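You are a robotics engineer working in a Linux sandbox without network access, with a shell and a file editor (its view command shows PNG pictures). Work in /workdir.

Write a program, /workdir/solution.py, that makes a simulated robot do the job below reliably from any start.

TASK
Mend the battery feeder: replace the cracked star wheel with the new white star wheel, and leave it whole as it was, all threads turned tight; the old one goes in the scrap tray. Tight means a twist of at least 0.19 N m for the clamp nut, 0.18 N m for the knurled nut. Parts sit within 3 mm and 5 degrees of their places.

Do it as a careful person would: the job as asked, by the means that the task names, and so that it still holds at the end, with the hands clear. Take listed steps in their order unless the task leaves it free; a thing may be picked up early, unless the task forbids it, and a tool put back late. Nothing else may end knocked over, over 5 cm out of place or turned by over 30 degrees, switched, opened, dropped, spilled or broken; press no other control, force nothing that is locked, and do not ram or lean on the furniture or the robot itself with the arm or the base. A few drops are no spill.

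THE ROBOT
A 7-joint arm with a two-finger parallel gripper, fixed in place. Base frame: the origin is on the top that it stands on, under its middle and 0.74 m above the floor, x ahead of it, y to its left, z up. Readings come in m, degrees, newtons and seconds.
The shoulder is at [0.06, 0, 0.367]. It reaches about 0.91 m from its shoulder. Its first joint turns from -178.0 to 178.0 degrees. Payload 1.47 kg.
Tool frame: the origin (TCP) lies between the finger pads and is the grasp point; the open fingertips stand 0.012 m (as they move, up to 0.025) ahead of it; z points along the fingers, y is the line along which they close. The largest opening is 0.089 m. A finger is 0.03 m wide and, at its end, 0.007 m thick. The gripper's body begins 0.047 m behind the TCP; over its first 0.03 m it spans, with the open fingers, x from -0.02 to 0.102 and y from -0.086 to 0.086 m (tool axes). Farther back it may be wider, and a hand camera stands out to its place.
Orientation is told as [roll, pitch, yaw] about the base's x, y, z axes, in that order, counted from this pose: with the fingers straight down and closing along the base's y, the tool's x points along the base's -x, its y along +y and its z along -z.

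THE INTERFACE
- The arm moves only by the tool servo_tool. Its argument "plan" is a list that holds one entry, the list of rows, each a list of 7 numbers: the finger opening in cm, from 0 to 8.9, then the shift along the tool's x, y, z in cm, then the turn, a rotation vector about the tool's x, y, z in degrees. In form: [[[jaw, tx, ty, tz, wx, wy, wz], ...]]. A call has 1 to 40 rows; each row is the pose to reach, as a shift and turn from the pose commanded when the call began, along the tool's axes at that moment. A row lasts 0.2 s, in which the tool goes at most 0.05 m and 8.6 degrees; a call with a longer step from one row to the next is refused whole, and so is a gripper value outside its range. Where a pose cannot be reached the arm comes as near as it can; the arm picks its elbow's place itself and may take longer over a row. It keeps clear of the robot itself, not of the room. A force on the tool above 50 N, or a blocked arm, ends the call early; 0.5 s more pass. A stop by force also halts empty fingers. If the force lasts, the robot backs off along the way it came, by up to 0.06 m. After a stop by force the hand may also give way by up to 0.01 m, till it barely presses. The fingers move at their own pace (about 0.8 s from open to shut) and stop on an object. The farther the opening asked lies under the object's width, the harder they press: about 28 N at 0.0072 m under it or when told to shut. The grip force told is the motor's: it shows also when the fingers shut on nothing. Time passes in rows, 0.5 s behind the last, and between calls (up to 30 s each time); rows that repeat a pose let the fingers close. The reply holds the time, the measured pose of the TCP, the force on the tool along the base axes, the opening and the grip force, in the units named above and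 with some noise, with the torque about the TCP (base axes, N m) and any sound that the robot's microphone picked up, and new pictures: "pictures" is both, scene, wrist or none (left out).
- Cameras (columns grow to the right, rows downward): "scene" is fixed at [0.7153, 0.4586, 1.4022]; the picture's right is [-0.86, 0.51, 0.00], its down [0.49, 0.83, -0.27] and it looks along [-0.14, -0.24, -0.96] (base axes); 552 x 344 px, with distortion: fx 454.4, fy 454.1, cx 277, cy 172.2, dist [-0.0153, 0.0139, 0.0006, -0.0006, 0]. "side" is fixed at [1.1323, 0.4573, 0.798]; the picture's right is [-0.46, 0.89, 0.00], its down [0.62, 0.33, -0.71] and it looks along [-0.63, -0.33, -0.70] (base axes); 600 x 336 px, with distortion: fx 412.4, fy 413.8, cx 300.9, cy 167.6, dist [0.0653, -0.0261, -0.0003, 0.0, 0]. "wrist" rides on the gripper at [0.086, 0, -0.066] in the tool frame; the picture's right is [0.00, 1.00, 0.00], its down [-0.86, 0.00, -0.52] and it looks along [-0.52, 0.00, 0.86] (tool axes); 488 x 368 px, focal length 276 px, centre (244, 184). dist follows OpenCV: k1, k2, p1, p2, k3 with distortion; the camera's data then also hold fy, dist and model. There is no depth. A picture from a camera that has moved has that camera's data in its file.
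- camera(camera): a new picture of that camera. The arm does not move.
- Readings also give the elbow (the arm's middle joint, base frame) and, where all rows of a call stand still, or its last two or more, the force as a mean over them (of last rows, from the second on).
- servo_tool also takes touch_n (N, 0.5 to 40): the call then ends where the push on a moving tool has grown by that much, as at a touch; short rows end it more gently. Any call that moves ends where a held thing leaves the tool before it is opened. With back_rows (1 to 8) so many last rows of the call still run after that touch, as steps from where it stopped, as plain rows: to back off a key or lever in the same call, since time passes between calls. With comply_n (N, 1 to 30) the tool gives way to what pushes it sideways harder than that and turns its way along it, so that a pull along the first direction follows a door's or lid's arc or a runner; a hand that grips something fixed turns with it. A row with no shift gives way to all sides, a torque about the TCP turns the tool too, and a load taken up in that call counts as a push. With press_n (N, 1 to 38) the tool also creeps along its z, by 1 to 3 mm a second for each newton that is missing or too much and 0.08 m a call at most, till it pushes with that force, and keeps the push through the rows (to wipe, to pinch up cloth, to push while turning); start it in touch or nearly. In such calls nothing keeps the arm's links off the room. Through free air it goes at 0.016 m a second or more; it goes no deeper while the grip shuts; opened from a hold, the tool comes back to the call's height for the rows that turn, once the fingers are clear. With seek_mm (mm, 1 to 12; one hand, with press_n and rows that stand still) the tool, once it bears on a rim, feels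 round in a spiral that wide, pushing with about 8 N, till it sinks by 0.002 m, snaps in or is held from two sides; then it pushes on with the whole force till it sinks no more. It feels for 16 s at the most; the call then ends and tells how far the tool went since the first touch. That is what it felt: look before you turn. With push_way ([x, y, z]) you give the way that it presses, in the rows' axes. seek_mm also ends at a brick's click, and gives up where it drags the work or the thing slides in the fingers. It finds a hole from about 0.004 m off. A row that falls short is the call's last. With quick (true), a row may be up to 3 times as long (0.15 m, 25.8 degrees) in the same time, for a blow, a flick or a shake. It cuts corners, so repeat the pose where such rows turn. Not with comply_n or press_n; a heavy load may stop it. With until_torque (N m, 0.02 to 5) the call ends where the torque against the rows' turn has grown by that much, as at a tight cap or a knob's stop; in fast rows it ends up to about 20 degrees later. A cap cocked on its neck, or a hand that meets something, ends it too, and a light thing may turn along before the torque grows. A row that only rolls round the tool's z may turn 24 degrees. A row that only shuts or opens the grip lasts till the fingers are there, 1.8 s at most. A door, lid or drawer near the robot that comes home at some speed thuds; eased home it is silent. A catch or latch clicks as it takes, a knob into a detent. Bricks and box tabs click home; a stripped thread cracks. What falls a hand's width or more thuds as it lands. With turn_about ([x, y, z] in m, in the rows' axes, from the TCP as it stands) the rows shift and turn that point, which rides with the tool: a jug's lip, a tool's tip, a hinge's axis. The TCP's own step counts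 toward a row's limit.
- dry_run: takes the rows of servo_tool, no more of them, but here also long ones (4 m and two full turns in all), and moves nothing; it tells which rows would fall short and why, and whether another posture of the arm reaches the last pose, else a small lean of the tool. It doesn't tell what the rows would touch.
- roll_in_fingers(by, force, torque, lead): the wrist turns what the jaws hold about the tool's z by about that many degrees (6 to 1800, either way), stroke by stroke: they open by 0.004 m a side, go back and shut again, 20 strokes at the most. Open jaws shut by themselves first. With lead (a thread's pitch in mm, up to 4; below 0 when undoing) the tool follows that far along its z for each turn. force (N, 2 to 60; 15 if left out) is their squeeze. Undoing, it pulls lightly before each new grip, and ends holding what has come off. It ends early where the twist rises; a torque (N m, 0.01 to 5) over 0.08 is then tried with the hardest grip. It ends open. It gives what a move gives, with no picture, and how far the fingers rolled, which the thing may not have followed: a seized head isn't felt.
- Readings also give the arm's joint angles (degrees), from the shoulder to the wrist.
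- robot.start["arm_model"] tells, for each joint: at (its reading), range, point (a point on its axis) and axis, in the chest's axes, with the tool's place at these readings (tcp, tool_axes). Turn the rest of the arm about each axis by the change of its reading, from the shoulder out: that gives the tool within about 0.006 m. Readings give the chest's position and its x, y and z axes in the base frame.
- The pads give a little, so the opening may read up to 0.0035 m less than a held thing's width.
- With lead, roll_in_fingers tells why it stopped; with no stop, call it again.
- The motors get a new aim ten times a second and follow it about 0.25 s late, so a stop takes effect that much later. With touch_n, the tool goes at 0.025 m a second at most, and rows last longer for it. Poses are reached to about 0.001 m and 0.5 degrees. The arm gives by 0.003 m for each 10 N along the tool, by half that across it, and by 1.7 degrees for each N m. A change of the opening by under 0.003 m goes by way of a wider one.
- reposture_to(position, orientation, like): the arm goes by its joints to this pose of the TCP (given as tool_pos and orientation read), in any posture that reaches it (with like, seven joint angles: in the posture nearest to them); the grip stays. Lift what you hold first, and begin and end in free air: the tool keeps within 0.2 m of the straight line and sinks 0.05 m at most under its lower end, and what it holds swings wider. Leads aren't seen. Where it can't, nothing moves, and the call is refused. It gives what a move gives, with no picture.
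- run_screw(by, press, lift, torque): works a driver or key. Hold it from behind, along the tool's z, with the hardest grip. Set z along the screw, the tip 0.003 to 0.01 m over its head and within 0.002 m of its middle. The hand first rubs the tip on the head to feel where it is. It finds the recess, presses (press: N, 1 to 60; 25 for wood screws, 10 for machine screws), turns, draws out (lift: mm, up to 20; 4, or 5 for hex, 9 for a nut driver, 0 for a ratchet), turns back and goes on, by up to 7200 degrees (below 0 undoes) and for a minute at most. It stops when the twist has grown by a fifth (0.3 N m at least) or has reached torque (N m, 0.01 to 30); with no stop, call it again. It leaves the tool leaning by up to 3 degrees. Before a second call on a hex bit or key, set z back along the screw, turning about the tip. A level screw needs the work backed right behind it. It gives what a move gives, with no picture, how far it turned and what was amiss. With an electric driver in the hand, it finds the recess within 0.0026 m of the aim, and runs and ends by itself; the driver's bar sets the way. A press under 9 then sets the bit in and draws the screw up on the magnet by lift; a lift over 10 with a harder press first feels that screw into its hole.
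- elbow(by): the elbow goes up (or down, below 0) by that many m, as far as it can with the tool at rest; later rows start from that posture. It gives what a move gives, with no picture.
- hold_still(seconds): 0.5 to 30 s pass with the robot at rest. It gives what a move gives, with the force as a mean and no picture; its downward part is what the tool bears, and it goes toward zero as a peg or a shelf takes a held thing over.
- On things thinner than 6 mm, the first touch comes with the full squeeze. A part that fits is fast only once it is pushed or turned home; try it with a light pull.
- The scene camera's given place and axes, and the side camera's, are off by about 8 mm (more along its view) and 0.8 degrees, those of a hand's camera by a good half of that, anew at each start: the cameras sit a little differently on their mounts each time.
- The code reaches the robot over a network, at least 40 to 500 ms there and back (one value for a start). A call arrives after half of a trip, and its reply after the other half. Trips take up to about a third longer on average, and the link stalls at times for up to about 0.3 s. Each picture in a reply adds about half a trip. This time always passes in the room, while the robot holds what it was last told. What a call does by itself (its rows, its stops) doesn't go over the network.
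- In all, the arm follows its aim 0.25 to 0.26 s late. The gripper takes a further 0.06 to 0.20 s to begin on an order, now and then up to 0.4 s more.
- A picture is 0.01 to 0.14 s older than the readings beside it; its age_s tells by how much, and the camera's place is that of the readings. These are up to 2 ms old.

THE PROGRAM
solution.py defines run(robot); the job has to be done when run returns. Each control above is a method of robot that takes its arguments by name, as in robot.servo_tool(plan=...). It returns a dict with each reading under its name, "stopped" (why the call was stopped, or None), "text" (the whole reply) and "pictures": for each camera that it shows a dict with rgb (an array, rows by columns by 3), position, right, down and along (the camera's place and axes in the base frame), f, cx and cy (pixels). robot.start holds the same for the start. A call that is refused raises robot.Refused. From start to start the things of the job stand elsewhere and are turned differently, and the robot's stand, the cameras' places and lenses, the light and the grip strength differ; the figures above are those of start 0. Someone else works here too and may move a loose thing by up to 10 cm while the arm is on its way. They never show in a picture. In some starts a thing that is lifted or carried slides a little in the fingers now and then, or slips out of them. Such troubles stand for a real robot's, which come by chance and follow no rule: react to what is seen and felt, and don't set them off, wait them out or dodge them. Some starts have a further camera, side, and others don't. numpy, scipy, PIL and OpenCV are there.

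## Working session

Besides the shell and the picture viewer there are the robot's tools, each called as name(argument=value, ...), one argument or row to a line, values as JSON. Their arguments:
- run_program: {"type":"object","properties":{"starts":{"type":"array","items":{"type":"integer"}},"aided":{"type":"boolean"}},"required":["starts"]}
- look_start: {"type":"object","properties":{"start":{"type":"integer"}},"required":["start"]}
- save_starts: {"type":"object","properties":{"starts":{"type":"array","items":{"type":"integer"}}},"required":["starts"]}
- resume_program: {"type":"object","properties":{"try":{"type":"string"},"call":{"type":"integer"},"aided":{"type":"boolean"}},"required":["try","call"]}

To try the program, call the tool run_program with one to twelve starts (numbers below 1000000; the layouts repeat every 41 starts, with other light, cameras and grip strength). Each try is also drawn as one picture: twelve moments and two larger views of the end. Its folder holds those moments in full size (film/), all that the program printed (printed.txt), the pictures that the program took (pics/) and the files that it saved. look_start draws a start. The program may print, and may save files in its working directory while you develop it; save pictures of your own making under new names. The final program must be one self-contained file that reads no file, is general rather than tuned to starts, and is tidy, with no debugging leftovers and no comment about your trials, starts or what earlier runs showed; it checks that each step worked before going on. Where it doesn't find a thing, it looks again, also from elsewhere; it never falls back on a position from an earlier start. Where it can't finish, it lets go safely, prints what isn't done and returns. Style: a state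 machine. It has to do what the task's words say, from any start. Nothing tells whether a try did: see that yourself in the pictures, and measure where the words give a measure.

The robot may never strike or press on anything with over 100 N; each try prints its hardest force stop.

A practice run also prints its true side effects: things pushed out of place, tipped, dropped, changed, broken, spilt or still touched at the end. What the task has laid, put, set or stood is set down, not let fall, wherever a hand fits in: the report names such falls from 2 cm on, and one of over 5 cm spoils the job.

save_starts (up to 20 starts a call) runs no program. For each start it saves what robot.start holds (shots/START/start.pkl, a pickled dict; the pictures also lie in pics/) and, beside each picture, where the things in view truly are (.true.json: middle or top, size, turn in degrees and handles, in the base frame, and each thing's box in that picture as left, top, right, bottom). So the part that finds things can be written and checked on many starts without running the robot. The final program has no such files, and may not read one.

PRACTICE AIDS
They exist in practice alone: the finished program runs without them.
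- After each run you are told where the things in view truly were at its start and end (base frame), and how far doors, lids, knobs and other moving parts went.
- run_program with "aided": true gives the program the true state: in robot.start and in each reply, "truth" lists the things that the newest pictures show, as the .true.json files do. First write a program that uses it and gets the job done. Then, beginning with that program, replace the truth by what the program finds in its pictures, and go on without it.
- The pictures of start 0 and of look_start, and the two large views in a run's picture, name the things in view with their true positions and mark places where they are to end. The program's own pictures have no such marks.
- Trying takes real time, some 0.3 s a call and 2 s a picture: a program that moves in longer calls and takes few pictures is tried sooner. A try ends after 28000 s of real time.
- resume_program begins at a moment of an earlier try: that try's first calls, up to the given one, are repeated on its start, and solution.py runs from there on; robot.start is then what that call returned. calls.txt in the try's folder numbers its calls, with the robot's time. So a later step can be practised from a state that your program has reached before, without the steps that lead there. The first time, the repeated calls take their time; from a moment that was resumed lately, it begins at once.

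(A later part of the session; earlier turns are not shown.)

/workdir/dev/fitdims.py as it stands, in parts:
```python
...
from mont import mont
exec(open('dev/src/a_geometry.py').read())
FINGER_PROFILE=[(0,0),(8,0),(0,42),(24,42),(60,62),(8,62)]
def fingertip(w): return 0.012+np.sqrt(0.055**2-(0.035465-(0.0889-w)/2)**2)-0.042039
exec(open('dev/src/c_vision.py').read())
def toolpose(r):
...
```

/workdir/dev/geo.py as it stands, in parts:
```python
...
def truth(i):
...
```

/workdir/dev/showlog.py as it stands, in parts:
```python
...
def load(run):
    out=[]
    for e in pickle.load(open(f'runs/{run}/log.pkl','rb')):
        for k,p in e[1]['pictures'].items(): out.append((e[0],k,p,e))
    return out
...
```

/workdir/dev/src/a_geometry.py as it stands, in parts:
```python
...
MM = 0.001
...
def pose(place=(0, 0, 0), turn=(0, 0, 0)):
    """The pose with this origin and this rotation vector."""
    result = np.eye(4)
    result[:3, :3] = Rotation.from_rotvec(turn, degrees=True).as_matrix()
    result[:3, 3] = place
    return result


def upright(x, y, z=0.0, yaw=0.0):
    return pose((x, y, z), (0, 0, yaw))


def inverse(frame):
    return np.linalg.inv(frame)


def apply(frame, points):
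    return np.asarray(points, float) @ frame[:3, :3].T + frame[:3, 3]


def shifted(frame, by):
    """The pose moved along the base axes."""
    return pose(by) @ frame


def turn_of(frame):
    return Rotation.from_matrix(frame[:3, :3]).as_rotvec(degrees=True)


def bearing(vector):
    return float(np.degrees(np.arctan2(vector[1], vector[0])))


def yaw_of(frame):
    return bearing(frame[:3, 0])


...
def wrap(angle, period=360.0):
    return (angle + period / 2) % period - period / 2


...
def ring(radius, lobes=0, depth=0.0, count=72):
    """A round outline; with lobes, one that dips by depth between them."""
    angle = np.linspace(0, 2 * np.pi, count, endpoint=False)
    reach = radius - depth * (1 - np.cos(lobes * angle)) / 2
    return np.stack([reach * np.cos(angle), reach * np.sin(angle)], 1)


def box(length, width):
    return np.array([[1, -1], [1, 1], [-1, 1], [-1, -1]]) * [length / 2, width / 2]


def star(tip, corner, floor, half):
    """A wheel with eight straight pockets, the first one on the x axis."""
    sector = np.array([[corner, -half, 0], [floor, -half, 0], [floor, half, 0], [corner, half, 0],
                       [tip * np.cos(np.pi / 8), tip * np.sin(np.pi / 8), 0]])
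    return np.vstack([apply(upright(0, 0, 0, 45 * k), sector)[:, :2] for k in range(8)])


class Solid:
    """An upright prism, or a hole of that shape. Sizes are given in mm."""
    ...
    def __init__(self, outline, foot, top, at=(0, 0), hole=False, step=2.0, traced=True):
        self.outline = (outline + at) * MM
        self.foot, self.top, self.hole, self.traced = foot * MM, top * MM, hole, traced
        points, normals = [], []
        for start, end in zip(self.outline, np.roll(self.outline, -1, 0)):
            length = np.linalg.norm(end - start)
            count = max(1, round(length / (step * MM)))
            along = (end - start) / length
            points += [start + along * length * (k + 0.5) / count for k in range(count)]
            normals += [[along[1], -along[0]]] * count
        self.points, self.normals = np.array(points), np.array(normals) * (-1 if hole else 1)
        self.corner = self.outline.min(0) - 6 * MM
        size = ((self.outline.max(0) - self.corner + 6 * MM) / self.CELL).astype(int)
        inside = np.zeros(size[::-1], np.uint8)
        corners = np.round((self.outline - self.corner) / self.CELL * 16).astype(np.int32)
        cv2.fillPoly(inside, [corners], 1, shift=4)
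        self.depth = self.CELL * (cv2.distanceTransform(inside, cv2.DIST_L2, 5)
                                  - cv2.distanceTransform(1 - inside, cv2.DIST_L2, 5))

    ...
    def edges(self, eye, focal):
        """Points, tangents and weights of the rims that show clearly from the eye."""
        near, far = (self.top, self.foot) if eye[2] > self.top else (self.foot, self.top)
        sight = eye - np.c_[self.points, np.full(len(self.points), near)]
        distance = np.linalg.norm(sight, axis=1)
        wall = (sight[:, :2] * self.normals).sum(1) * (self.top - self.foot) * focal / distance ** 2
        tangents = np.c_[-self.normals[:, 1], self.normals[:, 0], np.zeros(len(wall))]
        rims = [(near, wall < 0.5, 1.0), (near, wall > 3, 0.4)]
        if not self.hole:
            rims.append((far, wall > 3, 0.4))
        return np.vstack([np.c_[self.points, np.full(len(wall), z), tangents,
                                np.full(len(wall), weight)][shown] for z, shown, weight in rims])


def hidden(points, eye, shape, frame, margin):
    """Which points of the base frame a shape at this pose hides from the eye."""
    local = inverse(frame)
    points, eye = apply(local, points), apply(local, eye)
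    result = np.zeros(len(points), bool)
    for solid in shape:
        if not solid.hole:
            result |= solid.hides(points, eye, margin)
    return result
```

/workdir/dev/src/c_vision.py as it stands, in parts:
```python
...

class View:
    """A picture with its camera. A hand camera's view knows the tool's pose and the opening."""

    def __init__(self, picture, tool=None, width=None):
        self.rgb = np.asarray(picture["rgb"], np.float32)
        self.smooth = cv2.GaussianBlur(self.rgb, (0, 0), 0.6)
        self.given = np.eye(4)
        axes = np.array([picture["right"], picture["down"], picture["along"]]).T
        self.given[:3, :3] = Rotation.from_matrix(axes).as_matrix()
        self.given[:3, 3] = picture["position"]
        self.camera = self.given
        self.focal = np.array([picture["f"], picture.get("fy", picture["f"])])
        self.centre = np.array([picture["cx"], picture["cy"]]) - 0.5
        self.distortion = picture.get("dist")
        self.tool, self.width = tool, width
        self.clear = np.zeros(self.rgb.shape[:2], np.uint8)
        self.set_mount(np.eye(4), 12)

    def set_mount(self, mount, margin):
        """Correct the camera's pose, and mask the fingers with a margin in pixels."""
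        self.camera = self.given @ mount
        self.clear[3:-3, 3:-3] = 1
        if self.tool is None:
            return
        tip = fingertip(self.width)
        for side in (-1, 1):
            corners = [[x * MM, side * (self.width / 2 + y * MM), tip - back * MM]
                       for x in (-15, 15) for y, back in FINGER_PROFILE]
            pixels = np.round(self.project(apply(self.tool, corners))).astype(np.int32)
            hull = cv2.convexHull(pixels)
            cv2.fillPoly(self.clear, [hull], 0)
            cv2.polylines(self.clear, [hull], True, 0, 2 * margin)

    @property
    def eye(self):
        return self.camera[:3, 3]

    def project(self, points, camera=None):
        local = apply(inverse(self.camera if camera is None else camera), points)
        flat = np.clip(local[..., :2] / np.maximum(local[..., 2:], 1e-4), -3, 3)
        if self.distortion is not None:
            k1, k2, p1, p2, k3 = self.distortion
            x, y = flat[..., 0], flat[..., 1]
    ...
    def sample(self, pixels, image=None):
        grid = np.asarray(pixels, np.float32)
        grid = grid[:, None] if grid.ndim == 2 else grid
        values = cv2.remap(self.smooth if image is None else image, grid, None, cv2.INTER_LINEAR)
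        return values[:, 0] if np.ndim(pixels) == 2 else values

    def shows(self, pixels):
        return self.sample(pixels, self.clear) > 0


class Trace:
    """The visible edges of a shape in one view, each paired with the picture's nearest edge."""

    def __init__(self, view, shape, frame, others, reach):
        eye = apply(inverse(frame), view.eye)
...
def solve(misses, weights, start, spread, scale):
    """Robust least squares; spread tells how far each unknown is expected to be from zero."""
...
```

View /workdir/v/m.png

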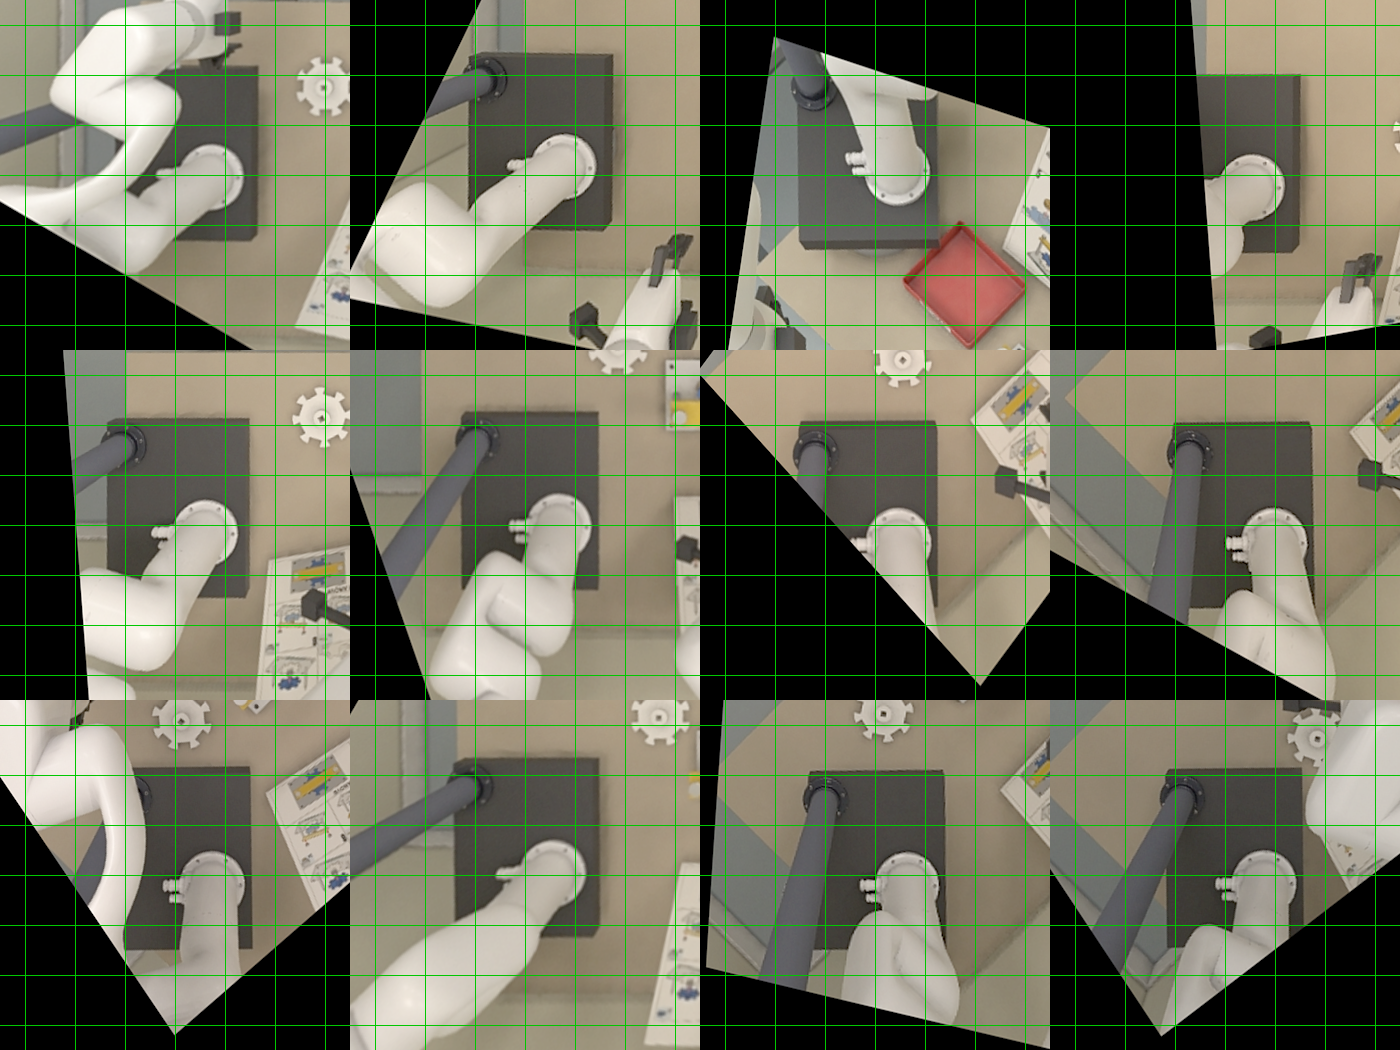

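```bash
cd /workdir; python3 - <<'E'
import re
p='dev/src/a_geometry.py'; s=open(p).read()
s=s.replace('''        rims = [(near, wall < 0.5, 1.0), (near, wall > 3, 0.4)]
        if not self.hole:
            rims.append((far, wall > 3, 0.4))
''','''        rims = [(near, wall < 0.5, 1.0), (near, wall > 3, 0.4), (far, wall > 3, 0.4)]
        if self.hole:
            rims = [(near, np.isfinite(wall), 0.4)]
''')
open(p,'w').write(s)
p='dev/src/c_vision.py'; s=open(p).read()
a=s.index('class View:'); b=s.index('    @property\n    def eye')
s=s[:a]+'''class View:
    """A picture with its camera. A hand camera's view knows the tool's pose and the opening."""

    def __init__(self, picture, tool=None, width=None):
        self.rgb = np.asarray(picture["rgb"], np.float32)
        self.smooth = cv2.GaussianBlur(self.rgb, (0, 0), 0.6)
        axes = np.array([picture["right"], picture["down"], picture["along"]]).T
        self.given = pose(picture["position"], Rotation.from_matrix(axes).as_rotvec(degrees=True))
        self.focal = np.array([picture["f"], picture.get("fy", picture["f"])])
        self.centre = np.array([picture["cx"], picture["cy"]]) - 0.5
        self.distortion = picture.get("dist")
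        self.tool, self.width = tool, width
        self.set_mount(np.eye(4), 18)

    def set_mount(self, mount, margin=3):
        """Correct the camera's pose, and mask the fingers with a margin in pixels."""
        self.camera = self.given @ mount
        self.clear = np.zeros(self.rgb.shape[:2], np.uint8)
        self.clear[3:-3, 3:-3] = 1
        if self.tool is None:
            return
        for side in (-1, 1):
            for section in finger_sections(self.width, side):
                pixels = self.project(apply(self.tool, section))
                hull = cv2.convexHull(np.round(pixels).astype(np.int32))
                cv2.fillPoly(self.clear, [hull], 0)
                cv2.polylines(self.clear, [hull], True, 0, 2 * margin)

'''+s[b:]
s=s.replace('''    def shows(self, pixels):
        return self.sample(pixels, self.clear) > 0
''','''    def shows(self, pixels):
        return self.sample(pixels, self.clear) > 0

    def flatten(self, grid, z):
        """The colours at a grid of level places, and which of them the picture shows."""
        pixels = self.project(np.dstack([grid, np.full(grid.shape[:2], z)]))
        return self.sample(pixels), self.shows(pixels)
''')
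s+='''

def level_grid(centre, radius, cell):
    steps = np.arange(-round(radius / cell), round(radius / cell) + 1) * cell
    return np.dstack(np.meshgrid(centre[0] + steps, centre[1] + steps))


def scan(view, solid, z, centre, radius, yaws, count=1):
    """The upright poses, with foot at z, where the solid's top rim best matches the picture."""
    cell = 1.5 * MM
    size = np.linalg.norm(solid.points, axis=1).max()
    half = int(size / cell) + 2
    grid = level_grid(centre, radius + half * cell, cell)
    colours, shown = view.flatten(grid, z + solid.top)
    colours = cv2.GaussianBlur(colours, (0, 0), 0.8)
    by_x, by_y = (cv2.Sobel(colours, -1, *order, scale=1 / 8) for order in ((1, 0), (0, 1)))
    xx, yy, xy = (by_x * by_x).sum(2), (by_y * by_y).sum(2), (by_x * by_y).sum(2)
    gain = cv2.erode(shown.astype(np.uint8), np.ones((5, 5), np.uint8)) / (
        xx + yy + (0.025 * (np.linalg.norm(colours, axis=2) + 60)) ** 2)
    fields = [((xx - yy) * gain).astype(np.float32), (2 * xy * gain).astype(np.float32)]
    scores = []
    for yaw in yaws:
        turn = upright(0, 0, 0, yaw)[:2, :2]
        cells = np.round(solid.points @ turn.T / cell).astype(int) + half
        double = 2 * (np.arctan2(solid.normals[:, 1], solid.normals[:, 0]) + np.radians(yaw))
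        score = 0
        for field, weights in zip(fields, (np.cos(double), np.sin(double))):
            kernel = np.zeros((2 * half + 1, 2 * half + 1), np.float32)
            np.add.at(kernel, (cells[:, 1], cells[:, 0]), weights / len(weights))
            score = score + cv2.matchTemplate(field, kernel, cv2.TM_CCORR)
        scores.append(score)
    best, turns = np.max(scores, 0), np.argmax(scores, 0)
    found = []
    for _ in range(count):
        row, column = np.unravel_index(best.argmax(), best.shape)
        if best[row, column] < 0.1:
            break
        found.append(upright(*grid[row + half, column + half], z, yaws[turns[row, column]]))
        cv2.circle(best, (int(column), int(row)), int(min(size, 0.02) / cell), -1, -1)
    return found


def yellow(colours):
    red, green, blue = np.moveaxis(colours, -1, 0)
    return (green - blue > 0.45 * green + 8) & (green > 0.6 * red) & (red > green)


def yellow_bar(view):
    """The rough pose of the feeder under the biggest yellow bar in a view, or None."""
    cell = 4 * MM
    grid = level_grid(SHOULDER, 0.9, cell)
    colours, shown = view.flatten(grid, BAR.seat[2, 3] + BAR.height)
    count, labels, stats, _ = cv2.connectedComponentsWithStats((yellow(colours) & shown).astype(np.uint8))
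    if count < 2:
        return None
    places = grid[labels == 1 + stats[1:, cv2.CC_STAT_AREA].argmax()]
    middle = places.mean(0)
    axes = np.linalg.svd(places - middle, full_matrices=False)[2]
    length, width = np.ptp((places - middle) @ axes.T, axis=0)
    if not (0.17 < length < 0.28 and 0.03 < width < 0.09):
        return None
    return upright(*middle, 0, bearing(axes[0]))


def calibrate(sightings, feeder):
    """The camera's mount and the feeder's pose that agree with the edges matched in all views."""
    def misses(values):
        mount, place = pose(values[:3], values[3:6]), feeder @ upright(*values[6:8], 0, values[8])
        return np.concatenate([trace.misses(place, trace.view.given @ mount) for trace in sightings])

    weights = np.concatenate([trace.weight * trace.strength for trace in sightings])
    values = np.zeros(9)
    for scale in (100, 20, 4, 1.5):
        values = solve(misses, weights, values, [0.01] * 3 + [1] * 3 + [0.05, 0.05, 10], scale)
    return (pose(values[:3], values[3:6]), feeder @ upright(*values[6:8], 0, values[8]),
            float(np.median(np.abs(misses(values)))))
'''
open(p,'w').write(s)
p='dev/src/a_geometry.py'; s=open(p).read()
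s=s.replace('''def hidden(points''','''def mounted(solid, frame):
    """The solid, moved to a pose that is only shifted."""
    return Solid(solid.outline / MM, (solid.foot + frame[2, 3]) / MM, (solid.top + frame[2, 3]) / MM,
                 frame[:2, 3] / MM, step=solid.step, traced=solid.traced)


def hidden(points''').replace("self.foot, self.top, self.hole, self.traced = foot * MM, top * MM, hole, traced","self.foot, self.top = foot * MM, top * MM\n        self.hole, self.step, self.traced = hole, step, traced")
open(p,'w').write(s)
E
cat > dev/src/b_parts.py <<'E'


# ---------------------------------------------------------------- the feeder and its parts

class Part:
    """A loose part. Its frame lies at the middle of its foot; sizes are given in mm.

    seat: its place (x, z) on the feeder; span: its width between the fingers; tips: how far
    over its foot the fingertips go; period: the turn after which it fits the same again;
    pitch: the pitch of its thread, if it has one.
    """

    def __init__(self, name, shape, height, seat, span, tips, period, pitch=0.0):
        self.name, self.shape, self.period, self.pitch = name, shape, period, pitch * MM
        self.height, self.span, self.tips = height * MM, span * MM, tips * MM
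        self.seat = upright(seat[0] * MM, 0, seat[1] * MM)
        self.radius = float(np.linalg.norm(shape[0].outline, axis=1).max())


FRAME = [Solid(box(249.4, 149.4), 0, 12.5, step=3), Solid(ring(17, count=24), 12, 20, traced=False),
         Solid(box(12, 12), 20, 98, traced=False)]
FRAME += [Solid(ring(4.6, count=16), 12.5, 17.4, (x, y)) for x in (-112, 112) for y in (-62, 62)]
FRAME += [Solid(ring(radius, count=16), foot, top, (x, 0), traced=False)
          for x in (-102, 102) for radius, foot, top in ((9, 12, 115), (3, 115, 135))]

WHEEL_SHAPE = [Solid(star(64.9, 62.35, 48, 13.8), 0.3, 7.5), Solid(ring(17.6, count=48), 7.5, 22),
               Solid(box(12.6, 12.6), 0, 22, hole=True, step=1)]
NUT_SHAPE = [Solid(ring(13.95, 18, 0.63, 108), 8, 18.3), Solid(ring(7, count=24), 0, 8, traced=False)]
KNOB_SHAPE = [Solid(ring(18.6, 6, 3.7), 9.2, 21.3), Solid(ring(8, count=24), 0, 9, traced=False)]
DISC_SHAPE = [Solid(ring(21), 0.8, 9.6), Solid(ring(4.8, count=16), 0, 9.8, hole=True)]
SPACER_SHAPE = [Solid(ring(18.8), 1.2, 15.6), Solid(ring(9, count=24), 0, 15.6, hole=True)]
BAR_SHAPE = [Solid(box(235.8, 48), 0.3, 9.5, step=3)]
BAR_SHAPE += [Solid(ring(3.4, count=16), 0, 9.8, (x, 0), hole=True) for x in (-102, 102)]

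CRACKED = Part("cracked star wheel", WHEEL_SHAPE, 22, (0, 20), 36, 10, 90)
WHITE = Part("white star wheel", WHEEL_SHAPE, 22, (0, 20), 36, 10, 90)
SPACER = Part("spacer", SPACER_SHAPE, 16, (0, 42), 38, 3, 0)
BLUE = Part("blue star wheel", WHEEL_SHAPE, 22, (0, 58), 36, 10, 90)
DISC = Part("clamp disc", DISC_SHAPE, 10, (0, 80), 42, 1.8, 0)
KNOB = Part("clamp nut", KNOB_SHAPE, 22, (0, 90.5), 36, 5, 60, pitch=1.25)
BAR = Part("guard bar", BAR_SHAPE, 10, (0, 115), 48, 1.5, 180)
LEFT_NUT = Part("left knurled nut", NUT_SHAPE, 19, (-102, 125), 28, 3.5, 20, pitch=1.0)
RIGHT_NUT = Part("right knurled nut", NUT_SHAPE, 19, (102, 125), 28, 3.5, 20, pitch=1.0)

TAKE_OFF = [RIGHT_NUT, LEFT_NUT, BAR, KNOB, DISC, BLUE, SPACER, CRACKED]
PUT_ON = [WHITE, SPACER, BLUE, DISC, KNOB, BAR, LEFT_NUT, RIGHT_NUT]
WHOLE_FEEDER = FRAME + [mounted(solid, part.seat) for part in TAKE_OFF for solid in part.shape
                        if not solid.hole and part in (BAR, BLUE, CRACKED)]
WHOLE_FEEDER += [Solid(ring(21, count=24), 42, 113, traced=False)]
WHOLE_FEEDER += [Solid(ring(14, count=24), 125, 144, (x, 0), traced=False) for x in (-102, 102)]


# ---------------------------------------------------------------- the robot's build

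SHOULDER = np.array([0.06, 0.0, 0.367])
DOWN = np.diag([-1.0, 1.0, -1.0, 1.0])
WIDEST = 0.089


def fingertip(width):
    """How far the fingertips stand ahead of the TCP at this opening."""
    return float(np.sqrt(0.055 ** 2 - (0.035465 - (0.0889 - width) / 2) ** 2) - 0.030039)


def finger_sections(width, side):
    """Corners of a finger's blade and of its links, in the tool's frame."""
    profiles = [[(0, 0), (8, 0), (16, 42), (0, 42)], [(0, 42), (24, 40), (55, 62), (5, 62)]]
    return [np.array([[x * MM, side * (width / 2 + out * MM), fingertip(width) - back * MM]
                      for x in (-15, 15) for out, back in profile]) for profile in profiles]


def hand(x, y, z, yaw, tilt=0.0):
    """The tool pointing down, its camera opposite to yaw; tilt raises the camera's side."""
    return upright(x, y, z, yaw) @ DOWN @ pose(turn=(0, tilt, 0))


def hand_yaw(tool):
    return bearing(tool[:3, 1]) - 90


def azimuth(place):
    return bearing(np.asarray(place)[:2] - SHOULDER[:2])


def wrist_angle(tool):
    """About what the last joint reads with the tool at this pose."""
    return wrap(azimuth(tool[:3, 3]) - hand_yaw(tool) - 180)


def hand_at(x, y, z, wrist, tilt=0.0):
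    return hand(x, y, z, azimuth((x, y)) - 180 - wrist, tilt)


def stretch(tool):
    """The distance from the shoulder to the wrist with the tool at this pose."""
    flange = tool[:3, 3] - 0.2468 * tool[:3, 2] - SHOULDER
    return float(np.hypot(np.linalg.norm(flange[:2]) - 0.076, flange[2]))
E
cat > dev/src/d_arm.py <<'E'


# ---------------------------------------------------------------- the arm

class Trouble(Exception):
    """A step did not work out."""


class Arm:
    """Moves the tool. Every move starts from the measured pose, so errors do not add up."""

    def __init__(self, robot):
        self.robot, self.reading = robot, robot.start
        self.jaw = WIDEST
        self.mount = None

    @property
    def tool(self):
        turn = Rotation.from_euler("xyz", self.reading["orientation"], degrees=True)
        return pose(self.reading["tool_pos"], turn.as_rotvec(degrees=True)) @ DOWN

    @property
    def width(self):
        return self.reading["width"]

    @property
    def stopped(self):
        return self.reading["stopped"]

    def send(self, steps, **options):
        """Run rows of shift (m) and turn along the tool's axes."""
        rows = [[100 * self.jaw, *(100 * np.asarray(step[:3])), *step[3:]] for step in steps]
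        self.reading = self.robot.servo_tool(plan=[np.array(rows, float).tolist()], **options)

    def follow(self, path, **options):
        while path:
            back = inverse(self.tool)
            steps = [np.r_[(back @ goal)[:3, 3], turn_of(back @ goal)] for goal in path[:18]]
            path = path[18:]
            self.send(steps + steps[-1:], **options)
            if self.stopped:
                return

    def move(self, goal, step=0.04, **options):
        """Go straight to a nearby pose, by rows of this length."""
        start = self.tool
        change = inverse(start) @ goal
        shift, turn = change[:3, 3], turn_of(change)
        count = int(max(np.linalg.norm(shift) / step, np.linalg.norm(turn) / 8)) + 1
        self.follow([start @ pose(shift * k / count, turn * k / count) for k in range(1, count + 1)],
                    **options)

    def route(self, goal):
        """A path that swings round the robot and keeps the last joint inside its range."""
        def describe(tool):
            lean = turn_of(inverse(hand(0, 0, 0, hand_yaw(tool))) @ tool)
            return np.r_[np.linalg.norm(tool[:2, 3] - SHOULDER[:2]), azimuth(tool[:3, 3]), tool[2, 3],
                         wrist_angle(tool), lean]

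        def build(reach, swing, z, wrist, *lean):
            x, y = SHOULDER[:2] + reach * np.array([np.cos(np.radians(swing)), np.sin(np.radians(swing))])
            return hand_at(x, y, z, wrist) @ pose(turn=lean)

        start, end = describe(self.tool), describe(goal)
        joint = self.reading["joint angles"][6]
        start[3] = joint + wrap(start[3] - joint)
        change = end - start
        length = np.linalg.norm([change[0], np.radians(change[1]) * max(start[0], end[0]), change[2]])
        turn = np.linalg.norm([change[1] - change[3], *change[4:]])
        count = int(max(length / 0.045, turn / 8.2, abs(change[3]) / 14)) + 1
        return [build(*(start + change * k / count)) for k in range(1, count + 1)]

    def roll(self, angle, advance=0.0, wait=0, rate=23.5, **options):
        """Turn about the tool's axis while advancing along it, after some rows at rest."""
        count = int(abs(angle) / rate) + 1
        self.send([np.zeros(6)] * wait + [np.array([0, 0, advance, 0, 0, angle]) * k / count
                                          for k in range(1, count + 1)], **options)

    def rest(self, rows=2, **options):
        self.send([np.zeros(6)] * rows, **options)

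    def set_jaw(self, opening):
        self.jaw = opening
        self.rest(1)

    def look(self):
        """A picture from the hand camera, with the arm at rest."""
        self.rest(pictures="wrist")
        view = View(self.reading["pictures"]["wrist"], self.tool, self.width)
        if self.mount is not None:
            view.set_mount(self.mount)
        return view
E
cat > dev/src/t_survey.py <<'E'


def run(robot):
    arm = Arm(robot)
    feeder = next((f for f in (yellow_bar(View(p)) for n, p in robot.start["pictures"].items() if n != "wrist") if f is not None), None)
    print('coarse', np.round(feeder[:2, 3], 4), round(yaw_of(feeder), 1))
    t = arm.tool
    if t[2, 3] < 0.34: arm.move(shifted(t, (0, 0, 0.34 - t[2, 3])))
    ws = [-135, -45, 45, 135]
    if arm.reading["joint angles"][6] > 0: ws = ws[::-1]
    x, y = feeder[:2, 3]
    for z in (0.33, 0.19):
        arm.follow(arm.route(hand_at(x, y, z, ws[0])))
        for k, w in enumerate(ws):
            if k: arm.roll(w - ws[k - 1])
            arm.look()
            if z < .3: arm.look()
        ws = ws[::-1]
    for w in ws[1:]:
        arm.roll(w - wrist_angle(arm.tool), pictures='wrist')
E
cat > dev/src/z_debug.py <<'E'


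# ---- development recorder
import pickle as _pickle, traceback as _tb
class _Recorder:
    def __init__(s, robot):
        s._r = robot; s.start = robot.start; s.Refused = robot.Refused; s._f = open('log.pkl', 'wb'); s._put('start', {}, robot.start)
    def _put(s, name, kw, r):
        r = dict(r)
        r['pictures'] = {k: {**p, 'rgb': cv2.imencode('.png', np.asarray(p['rgb']))[1]} for k, p in (r.get('pictures') or {}).items()}
        _pickle.dump((name, kw, r), s._f); s._f.flush()
    def __getattr__(s, name):
        f = getattr(s._r, name)
        def call(**kw):
            r = f(**kw); s._put(name, kw, r); return r
        return call
_run = run
def run(robot):
    _run(_Recorder(robot))
E
cat > dev/rec.py <<'E'
import pickle,cv2,numpy as np,glob,sys,os
def log(run):
    out=[]
    with open(f'/workdir/runs/{run}/log.pkl','rb') as f:
        while True:
            try: n,kw,r=pickle.load(f)
            except EOFError: return out
            for p in r['pictures'].values(): p['rgb']=cv2.imdecode(p['rgb'],-1)
            out.append((n,kw,r))
def runs(prefix): return sorted((os.path.basename(d) for d in glob.glob(f'/workdir/runs/{prefix}_start*')),key=lambda s:int(s.split('start')[1]))
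def source(g,files='abcdef'):
    src=''.join(open(f).read() for f in sorted(glob.glob(f'/workdir/dev/src/[{files}]_*.py')))
    open('/tmp/src_all.py','w').write(src)
    exec(compile(src,'/tmp/src_all.py','exec'),g)
E
cat dev/src/[abcd]_*.py dev/src/t_survey.py dev/src/z_debug.py > solution.py
python3 - <<'E'
import sys,pickle,time; sys.path.insert(0,'/workdir/dev')
import rec,geo; rec.source(globals())
for i in range(40):
    s=pickle.load(open(f'shots/{i}/start.pkl','rb')); b=geo.truth(i)['guard bar']; o=[]
    for n in ('scene','side'):
        f=yellow_bar(View(s['pictures'][n]))
        o.append(None if f is None else (round(1000*np.linalg.norm(f[:2,3]-b['centre'][:2])),round(wrap(yaw_of(f)-b['yaw'],180))))
    print(i,o,end='; ')
E
```

```text
0 [(15, 0), (5, 2)]; 1 [(27, -1), (9, 2)]; 2 [(22, -1), (16, 2)]; 3 [(17, 1), (21, 1)]; 4 [(7, -1), (18, 0)]; 5 [(8, 1), (21, -1)]; 6 [(26, 1), (8, 0)]; 7 [(14, 0), (14, -2)]; 8 [(6, 0), (8, 1)]; 9 [(5, 0), (14, -2)]; 10 [(5, 0), (17, 1)]; 11 [(11, 0), (8, -2)]; 12 [(6, 0), (12, 1)]; 13 [(24, 1), (17, 1)]; 14 [(19, 0), None]; 15 [(24, 0), (5, 3)]; 16 [(28, 1), (6, 2)]; 17 [(11, 0), (17, -2)]; 18 [(7, 1), (4, 0)]; 19 [(11, 0), (8, 2)]; 20 [(10, -1), (6, 2)]; 21 [(5, 1), (12, -1)]; 22 [(15, 0), (15, -1)]; 23 [(22, 0), (18, 2)]; 24 [(9, 0), (6, 1)]; 25 [(19, 0), (4, 1)]; 26 [(27, 2), (10, 1)]; 27 [(16, 0), (8, -1)]; 28 [(15, 1), (21, -1)]; 29 [(19, 1), (10, 1)]; 30 [(6, 0), (11, 0)]; 31 [(5, 0), (11, 2)]; 32 [(11, 1), (3, -1)]; 33 [(21, 0), (15, 2)]; 34 [(9, 1), (17, -1)]; 35 [(15, 1), (5, 3)]; 36 [(11, -1), (8, 2)]; 37 [(10, 0), (19, -1)]; 38 [(6, 1), (3, -2)]; 39 [(32, 0), (27, -2)]; 
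```

run_program(
  starts=[0,4,5,9,14,3,18,35,26,11],
  aided=true,
)

```text
start 0: the program ran to its end; ended at 38 s after 23 calls; force stops 0; side effects: none; picture: runs/013_start0/film.png
truly, at the start (base frame, m): star wheel middle [0.256, 0.161, 0.011], turned 179.0 degrees; star wheel middle [0.5, 0.13, 0.069], turned 180.0 degrees; clamp disc middle [0.5, 0.13, 0.085], turned 180.0 degrees; guard bar middle [0.5, 0.13, 0.12], turned 180.0 degrees; knurled nut middle [0.602, 0.13, 0.134], turned -180.0 degrees; knurled nut middle [0.398, 0.13, 0.134], turned 180.0 degrees; cracked star wheel middle [0.5, 0.13, 0.031], turned 180.0 degrees; scrap tray top [0.79, 0.05, 0.004], turned -180.0 degrees
truly, at the end (base frame, m): star wheel middle [0.256, 0.161, 0.011], turned 179.0 degrees; star wheel middle [0.5, 0.13, 0.069], turned 180.0 degrees; clamp disc middle [0.5, 0.13, 0.085], turned 180.0 degrees; guard bar middle [0.5, 0.13, 0.12], turned 180.0 degrees; knurled nut middle [0.602, 0.13, 0.134], turned -180.0 degrees; knurled nut middle [0.398, 0.13, 0.134], turned 180.0 degrees; cracked star wheel middle [0.5, 0.13, 0.031], turned 180.0 degrees; scrap tray top [0.79, 0.05, 0.004], turned -180.0 degrees; leaflet middle [0.504, -0.194, 0.133], turned 168.0 degrees; scrap tray middle [0.79, 0.05, 0.018], turned -180.0 degrees
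coarse [0.5147 0.1326] 179.8

start 4: the program ran to its end; ended at 29 s after 23 calls; force stops 0; side effects: none; picture: runs/013_start4/film.png
truly, at the start (base frame, m): star wheel middle [0.22, 0.245, 0.011], turned 56.0 degrees; star wheel middle [0.261, 0.516, 0.069], turned -135.0 degrees; clamp disc middle [0.261, 0.516, 0.085], turned -135.0 degrees; guard bar middle [0.261, 0.516, 0.12], turned -135.0 degrees; knurled nut middle [0.334, 0.588, 0.134], turned -135.0 degrees; knurled nut middle [0.189, 0.444, 0.134], turned -135.0 degrees; cracked star wheel middle [0.261, 0.516, 0.031], turned -135.0 degrees; scrap tray top [0.523, 0.665, 0.004], turned -135.0 degrees
truly, at the end (base frame, m): star wheel middle [0.22, 0.245, 0.011], turned 56.0 degrees; star wheel middle [0.261, 0.516, 0.069], turned -135.0 degrees; clamp disc middle [0.261, 0.516, 0.085], turned -135.0 degrees; guard bar middle [0.261, 0.516, 0.12], turned -135.0 degrees; knurled nut middle [0.334, 0.588, 0.134], turned -135.0 degrees; knurled nut middle [0.189, 0.444, 0.134], turned -135.0 degrees; cracked star wheel middle [0.261, 0.516, 0.031], turned -135.0 degrees; scrap tray top [0.523, 0.665, 0.004], turned -135.0 degrees; scrap tray middle [0.523, 0.665, 0.018], turned -135.0 degrees; leaflet middle [0.544, 0.288, 0.133], turned -136.0 degrees
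coarse [0.256  0.5207] 44.4

start 5: the program ran to its end; ended at 41 s after 23 calls; force stops 0; side effects: none; picture: runs/013_start5/film.png
truly, at the start (base frame, m): star wheel middle [0.618, -0.546, 0.011], turned -12.0 degrees; star wheel middle [0.332, -0.446, 0.069], turned -45.0 degrees; clamp disc middle [0.332, -0.446, 0.085], turned -45.0 degrees; guard bar middle [0.332, -0.446, 0.12], turned -45.0 degrees; knurled nut middle [0.26, -0.373, 0.134], turned -45.0 degrees; knurled nut middle [0.404, -0.518, 0.134], turned -45.0 degrees; cracked star wheel middle [0.332, -0.446, 0.031], turned -45.0 degrees; scrap tray top [0.184, -0.184, 0.004], turned -45.0 degrees
truly, at the end (base frame, m): star wheel middle [0.618, -0.546, 0.011], turned -12.0 degrees; star wheel middle [0.332, -0.446, 0.069], turned -45.0 degrees; clamp disc middle [0.332, -0.446, 0.085], turned -45.0 degrees; guard bar middle [0.332, -0.446, 0.12], turned -45.0 degrees; knurled nut middle [0.26, -0.373, 0.134], turned -45.0 degrees; knurled nut middle [0.404, -0.518, 0.134], turned -45.0 degrees; cracked star wheel middle [0.332, -0.446, 0.031], turned -45.0 degrees; scrap tray top [0.184, -0.184, 0.004], turned -45.0 degrees; leaflet middle [0.486, -0.161, 0.133], turned -41.0 degrees; scrap tray middle [0.184, -0.184, 0.018], turned -45.0 degrees
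coarse [ 0.3256 -0.4504] 135.8

start 9: the program ran to its end; ended at 35 s after 24 calls; force stops 0; side effects: none; picture: runs/013_start9/film.png
truly, at the start (base frame, m): star wheel middle [0.053, 0.387, 0.011], turned -15.0 degrees; star wheel middle [0.191, 0.587, 0.069], turned -135.0 degrees; clamp disc middle [0.191, 0.587, 0.085], turned -135.0 degrees; guard bar middle [0.191, 0.587, 0.12], turned -135.0 degrees; knurled nut middle [0.263, 0.659, 0.134], turned -135.0 degrees; knurled nut middle [0.119, 0.515, 0.134], turned -135.0 degrees; cracked star wheel middle [0.191, 0.587, 0.031], turned -135.0 degrees; scrap tray top [0.452, 0.736, 0.004], turned -135.0 degrees; leaflet middle [0.385, 0.298, 0.133], turned -146.0 degrees
truly, at the end (base frame, m): star wheel middle [0.053, 0.387, 0.011], turned -15.0 degrees; star wheel middle [0.191, 0.587, 0.069], turned -135.0 degrees; clamp disc middle [0.191, 0.587, 0.085], turned -135.0 degrees; guard bar middle [0.191, 0.587, 0.12], turned -135.0 degrees; knurled nut middle [0.263, 0.659, 0.134], turned -135.0 degrees; knurled nut middle [0.119, 0.515, 0.134], turned -135.0 degrees; cracked star wheel middle [0.191, 0.587, 0.031], turned -135.0 degrees; scrap tray top [0.452, 0.736, 0.004], turned -135.0 degrees; scrap tray middle [0.452, 0.736, 0.018], turned -135.0 degrees; leaflet middle [0.385, 0.298, 0.133], turned -146.0 degrees
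coarse [0.1958 0.5872] 44.9

start 14: the program ran to its end; ended at 36 s after 23 calls; force stops 0; side effects: none; picture: runs/013_start14/film.png
truly, at the start (base frame, m): star wheel middle [0.324, 0.355, 0.011], turned 91.0 degrees; star wheel middle [0.55, 0.28, 0.069], turned 180.0 degrees; clamp disc middle [0.55, 0.28, 0.085], turned 180.0 degrees; guard bar middle [0.55, 0.28, 0.12], turned 180.0 degrees; clamp nut middle [0.55, 0.28, 0.102], turned 180.0 degrees; knurled nut middle [0.652, 0.28, 0.134], turned 180.0 degrees; knurled nut middle [0.448, 0.28, 0.134], turned 180.0 degrees; cracked star wheel middle [0.55, 0.28, 0.031], turned 180.0 degrees; scrap tray top [0.84, 0.2, 0.004], turned 180.0 degrees
truly, at the end (base frame, m): star wheel middle [0.324, 0.355, 0.011], turned 91.0 degrees; star wheel middle [0.55, 0.28, 0.069], turned 180.0 degrees; clamp disc middle [0.55, 0.28, 0.085], turned 180.0 degrees; guard bar middle [0.55, 0.28, 0.12], turned 180.0 degrees; clamp nut middle [0.55, 0.28, 0.102], turned 180.0 degrees; knurled nut middle [0.652, 0.28, 0.134], turned 180.0 degrees; knurled nut middle [0.448, 0.28, 0.134], turned 180.0 degrees; cracked star wheel middle [0.55, 0.28, 0.031], turned 180.0 degrees; scrap tray top [0.84, 0.2, 0.004], turned 180.0 degrees; leaflet middle [0.484, -0.014, 0.133], turned -163.0 degrees; scrap tray middle [0.84, 0.2, 0.018], turned 180.0 degrees
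coarse [0.5679 0.2871] 0.1

start 3: the program ran to its end; ended at 28 s after 23 calls; force stops 0; side effects: none; picture: runs/013_start3/film.png
truly, at the start (base frame, m): star wheel middle [0.246, -0.054, 0.011], turned -72.0 degrees; star wheel middle [0.516, -0.191, 0.069], turned 135.0 degrees; clamp disc middle [0.516, -0.191, 0.085], turned 135.0 degrees; guard bar middle [0.516, -0.191, 0.12], turned 135.0 degrees; knurled nut middle [0.588, -0.263, 0.134], turned 135.0 degrees; knurled nut middle [0.444, -0.119, 0.134], turned 135.0 degrees; cracked star wheel middle [0.516, -0.191, 0.031], turned 135.0 degrees; scrap tray top [0.665, -0.452, 0.004], turned 135.0 degrees; leaflet middle [0.308, -0.45, 0.133], turned 131.0 degrees
truly, at the end (base frame, m): star wheel middle [0.246, -0.054, 0.011], turned -72.0 degrees; star wheel middle [0.516, -0.191, 0.069], turned 135.0 degrees; clamp disc middle [0.516, -0.191, 0.085], turned 135.0 degrees; guard bar middle [0.516, -0.191, 0.12], turned 135.0 degrees; knurled nut middle [0.588, -0.263, 0.134], turned 135.0 degrees; knurled nut middle [0.444, -0.119, 0.134], turned 135.0 degrees; cracked star wheel middle [0.516, -0.191, 0.031], turned 135.0 degrees; scrap tray top [0.665, -0.452, 0.004], turned 135.0 degrees; leaflet middle [0.308, -0.45, 0.133], turned 131.0 degrees; scrap tray middle [0.665, -0.452, 0.018], turned 135.0 degrees
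coarse [ 0.5134 -0.1744] 136.0

start 18: the program ran to its end; ended at 32 s after 23 calls; force stops 0; side effects: none; picture: runs/013_start18/film.png
truly, at the start (base frame, m): star wheel middle [-0.005, 0.293, 0.011], turned -41.0 degrees; star wheel middle [0.191, 0.446, 0.069], turned -135.0 degrees; clamp disc middle [0.191, 0.446, 0.085], turned -135.0 degrees; guard bar middle [0.191, 0.446, 0.12], turned -135.0 degrees; clamp nut middle [0.191, 0.446, 0.102], turned -135.0 degrees; knurled nut middle [0.263, 0.518, 0.134], turned -135.0 degrees; knurled nut middle [0.119, 0.373, 0.134], turned -135.0 degrees; cracked star wheel middle [0.191, 0.446, 0.031], turned -135.0 degrees; scrap tray top [0.452, 0.594, 0.004], turned -135.0 degrees
truly, at the end (base frame, m): star wheel middle [-0.005, 0.293, 0.011], turned -41.0 degrees; star wheel middle [0.191, 0.446, 0.069], turned -135.0 degrees; clamp disc middle [0.191, 0.446, 0.085], turned -135.0 degrees; guard bar middle [0.191, 0.446, 0.12], turned -135.0 degrees; knurled nut middle [0.263, 0.518, 0.134], turned -135.0 degrees; knurled nut middle [0.119, 0.373, 0.134], turned -135.0 degrees; cracked star wheel middle [0.191, 0.446, 0.031], turned -135.0 degrees; scrap tray top [0.452, 0.594, 0.004], turned -135.0 degrees; scrap tray middle [0.452, 0.594, 0.018], turned -135.0 degrees; leaflet middle [0.402, 0.165, 0.133], turned -147.0 degrees
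coarse [0.1964 0.442 ] 46.2

start 35: the program ran to its end; ended at 35 s after 23 calls; force stops 0; side effects: none; picture: runs/013_start35/film.png
truly, at the start (base frame, m): star wheel middle [0.174, 0.26, 0.011], turned -111.0 degrees; star wheel middle [0.155, 0.481, 0.069], turned -135.0 degrees; clamp disc middle [0.155, 0.481, 0.085], turned -135.0 degrees; guard bar middle [0.155, 0.481, 0.12], turned -135.0 degrees; knurled nut middle [0.227, 0.553, 0.134], turned -135.0 degrees; knurled nut middle [0.083, 0.409, 0.134], turned -135.0 degrees; cracked star wheel middle [0.155, 0.481, 0.031], turned -135.0 degrees; scrap tray top [0.417, 0.629, 0.004], turned -135.0 degrees; leaflet middle [0.368, 0.174, 0.133], turned -136.0 degrees; scrap tray middle [0.417, 0.629, 0.018], turned -135.0 degrees
truly, at the end (base frame, m): star wheel middle [0.174, 0.26, 0.011], turned -111.0 degrees; star wheel middle [0.155, 0.481, 0.069], turned -135.0 degrees; clamp disc middle [0.155, 0.481, 0.085], turned -135.0 degrees; guard bar middle [0.155, 0.481, 0.12], turned -135.0 degrees; knurled nut middle [0.227, 0.553, 0.134], turned -135.0 degrees; knurled nut middle [0.083, 0.409, 0.134], turned -135.0 degrees; cracked star wheel middle [0.155, 0.481, 0.031], turned -135.0 degrees; scrap tray top [0.417, 0.629, 0.004], turned -135.0 degrees; scrap tray middle [0.417, 0.629, 0.018], turned -135.0 degrees; leaflet middle [0.368, 0.174, 0.133], turned -136.0 degrees
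coarse [0.1655 0.4709] 46.0

start 26: the program ran to its end; ended at 35 s after 23 calls; force stops 0; side effects: none; picture: runs/013_start26/film.png
truly, at the start (base frame, m): star wheel middle [0.254, -0.09, 0.011], turned 160.0 degrees; star wheel middle [0.552, -0.155, 0.069], turned 135.0 degrees; clamp disc middle [0.552, -0.155, 0.085], turned 135.0 degrees; guard bar middle [0.552, -0.155, 0.12], turned 135.0 degrees; knurled nut middle [0.624, -0.228, 0.134], turned 135.0 degrees; knurled nut middle [0.479, -0.083, 0.134], turned 135.0 degrees; cracked star wheel middle [0.552, -0.155, 0.031], turned 135.0 degrees; scrap tray top [0.7, -0.417, 0.004], turned 135.0 degrees; leaflet middle [0.326, -0.459, 0.133], turned 137.0 degrees
truly, at the end (base frame, m): star wheel middle [0.254, -0.09, 0.011], turned 160.0 degrees; star wheel middle [0.552, -0.155, 0.069], turned 135.0 degrees; clamp disc middle [0.552, -0.155, 0.085], turned 135.0 degrees; guard bar middle [0.552, -0.155, 0.12], turned 135.0 degrees; knurled nut middle [0.624, -0.228, 0.134], turned 135.0 degrees; knurled nut middle [0.479, -0.083, 0.134], turned 135.0 degrees; cracked star wheel middle [0.552, -0.155, 0.031], turned 135.0 degrees; scrap tray top [0.7, -0.417, 0.004], turned 135.0 degrees; scrap tray middle [0.7, -0.417, 0.018], turned 135.0 degrees; leaflet middle [0.326, -0.459, 0.133], turned 137.0 degrees
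coarse [ 0.5298 -0.1404] 136.6

start 11: the program ran to its end; ended at 31 s after 23 calls; force stops 0; side effects: none; picture: runs/013_start11/film.png
truly, at the start (base frame, m): star wheel middle [0.174, 0.335, 0.011], turned -1.0 degrees; star wheel middle [0.4, 0.23, 0.069], turned 180.0 degrees; clamp disc middle [0.4, 0.23, 0.085], turned 180.0 degrees; guard bar middle [0.4, 0.23, 0.12], turned 180.0 degrees; knurled nut middle [0.502, 0.23, 0.134], turned -180.0 degrees; knurled nut middle [0.298, 0.23, 0.134], turned 180.0 degrees; cracked star wheel middle [0.4, 0.23, 0.031], turned 180.0 degrees; scrap tray top [0.69, 0.15, 0.004], turned -180.0 degrees; leaflet middle [0.504, -0.082, 0.133], turned -179.0 degrees
truly, at the end (base frame, m): star wheel middle [0.174, 0.335, 0.011], turned -1.0 degrees; star wheel middle [0.4, 0.23, 0.069], turned 180.0 degrees; clamp disc middle [0.4, 0.23, 0.085], turned 180.0 degrees; guard bar middle [0.4, 0.23, 0.12], turned 180.0 degrees; knurled nut middle [0.502, 0.23, 0.134], turned -180.0 degrees; knurled nut middle [0.298, 0.23, 0.134], turned 180.0 degrees; cracked star wheel middle [0.4, 0.23, 0.031], turned 180.0 degrees; scrap tray top [0.69, 0.15, 0.004], turned -180.0 degrees; leaflet middle [0.504, -0.082, 0.133], turned -179.0 degrees; scrap tray middle [0.69, 0.15, 0.018], turned -180.0 degrees
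coarse [0.4057 0.2391] -0.1
```

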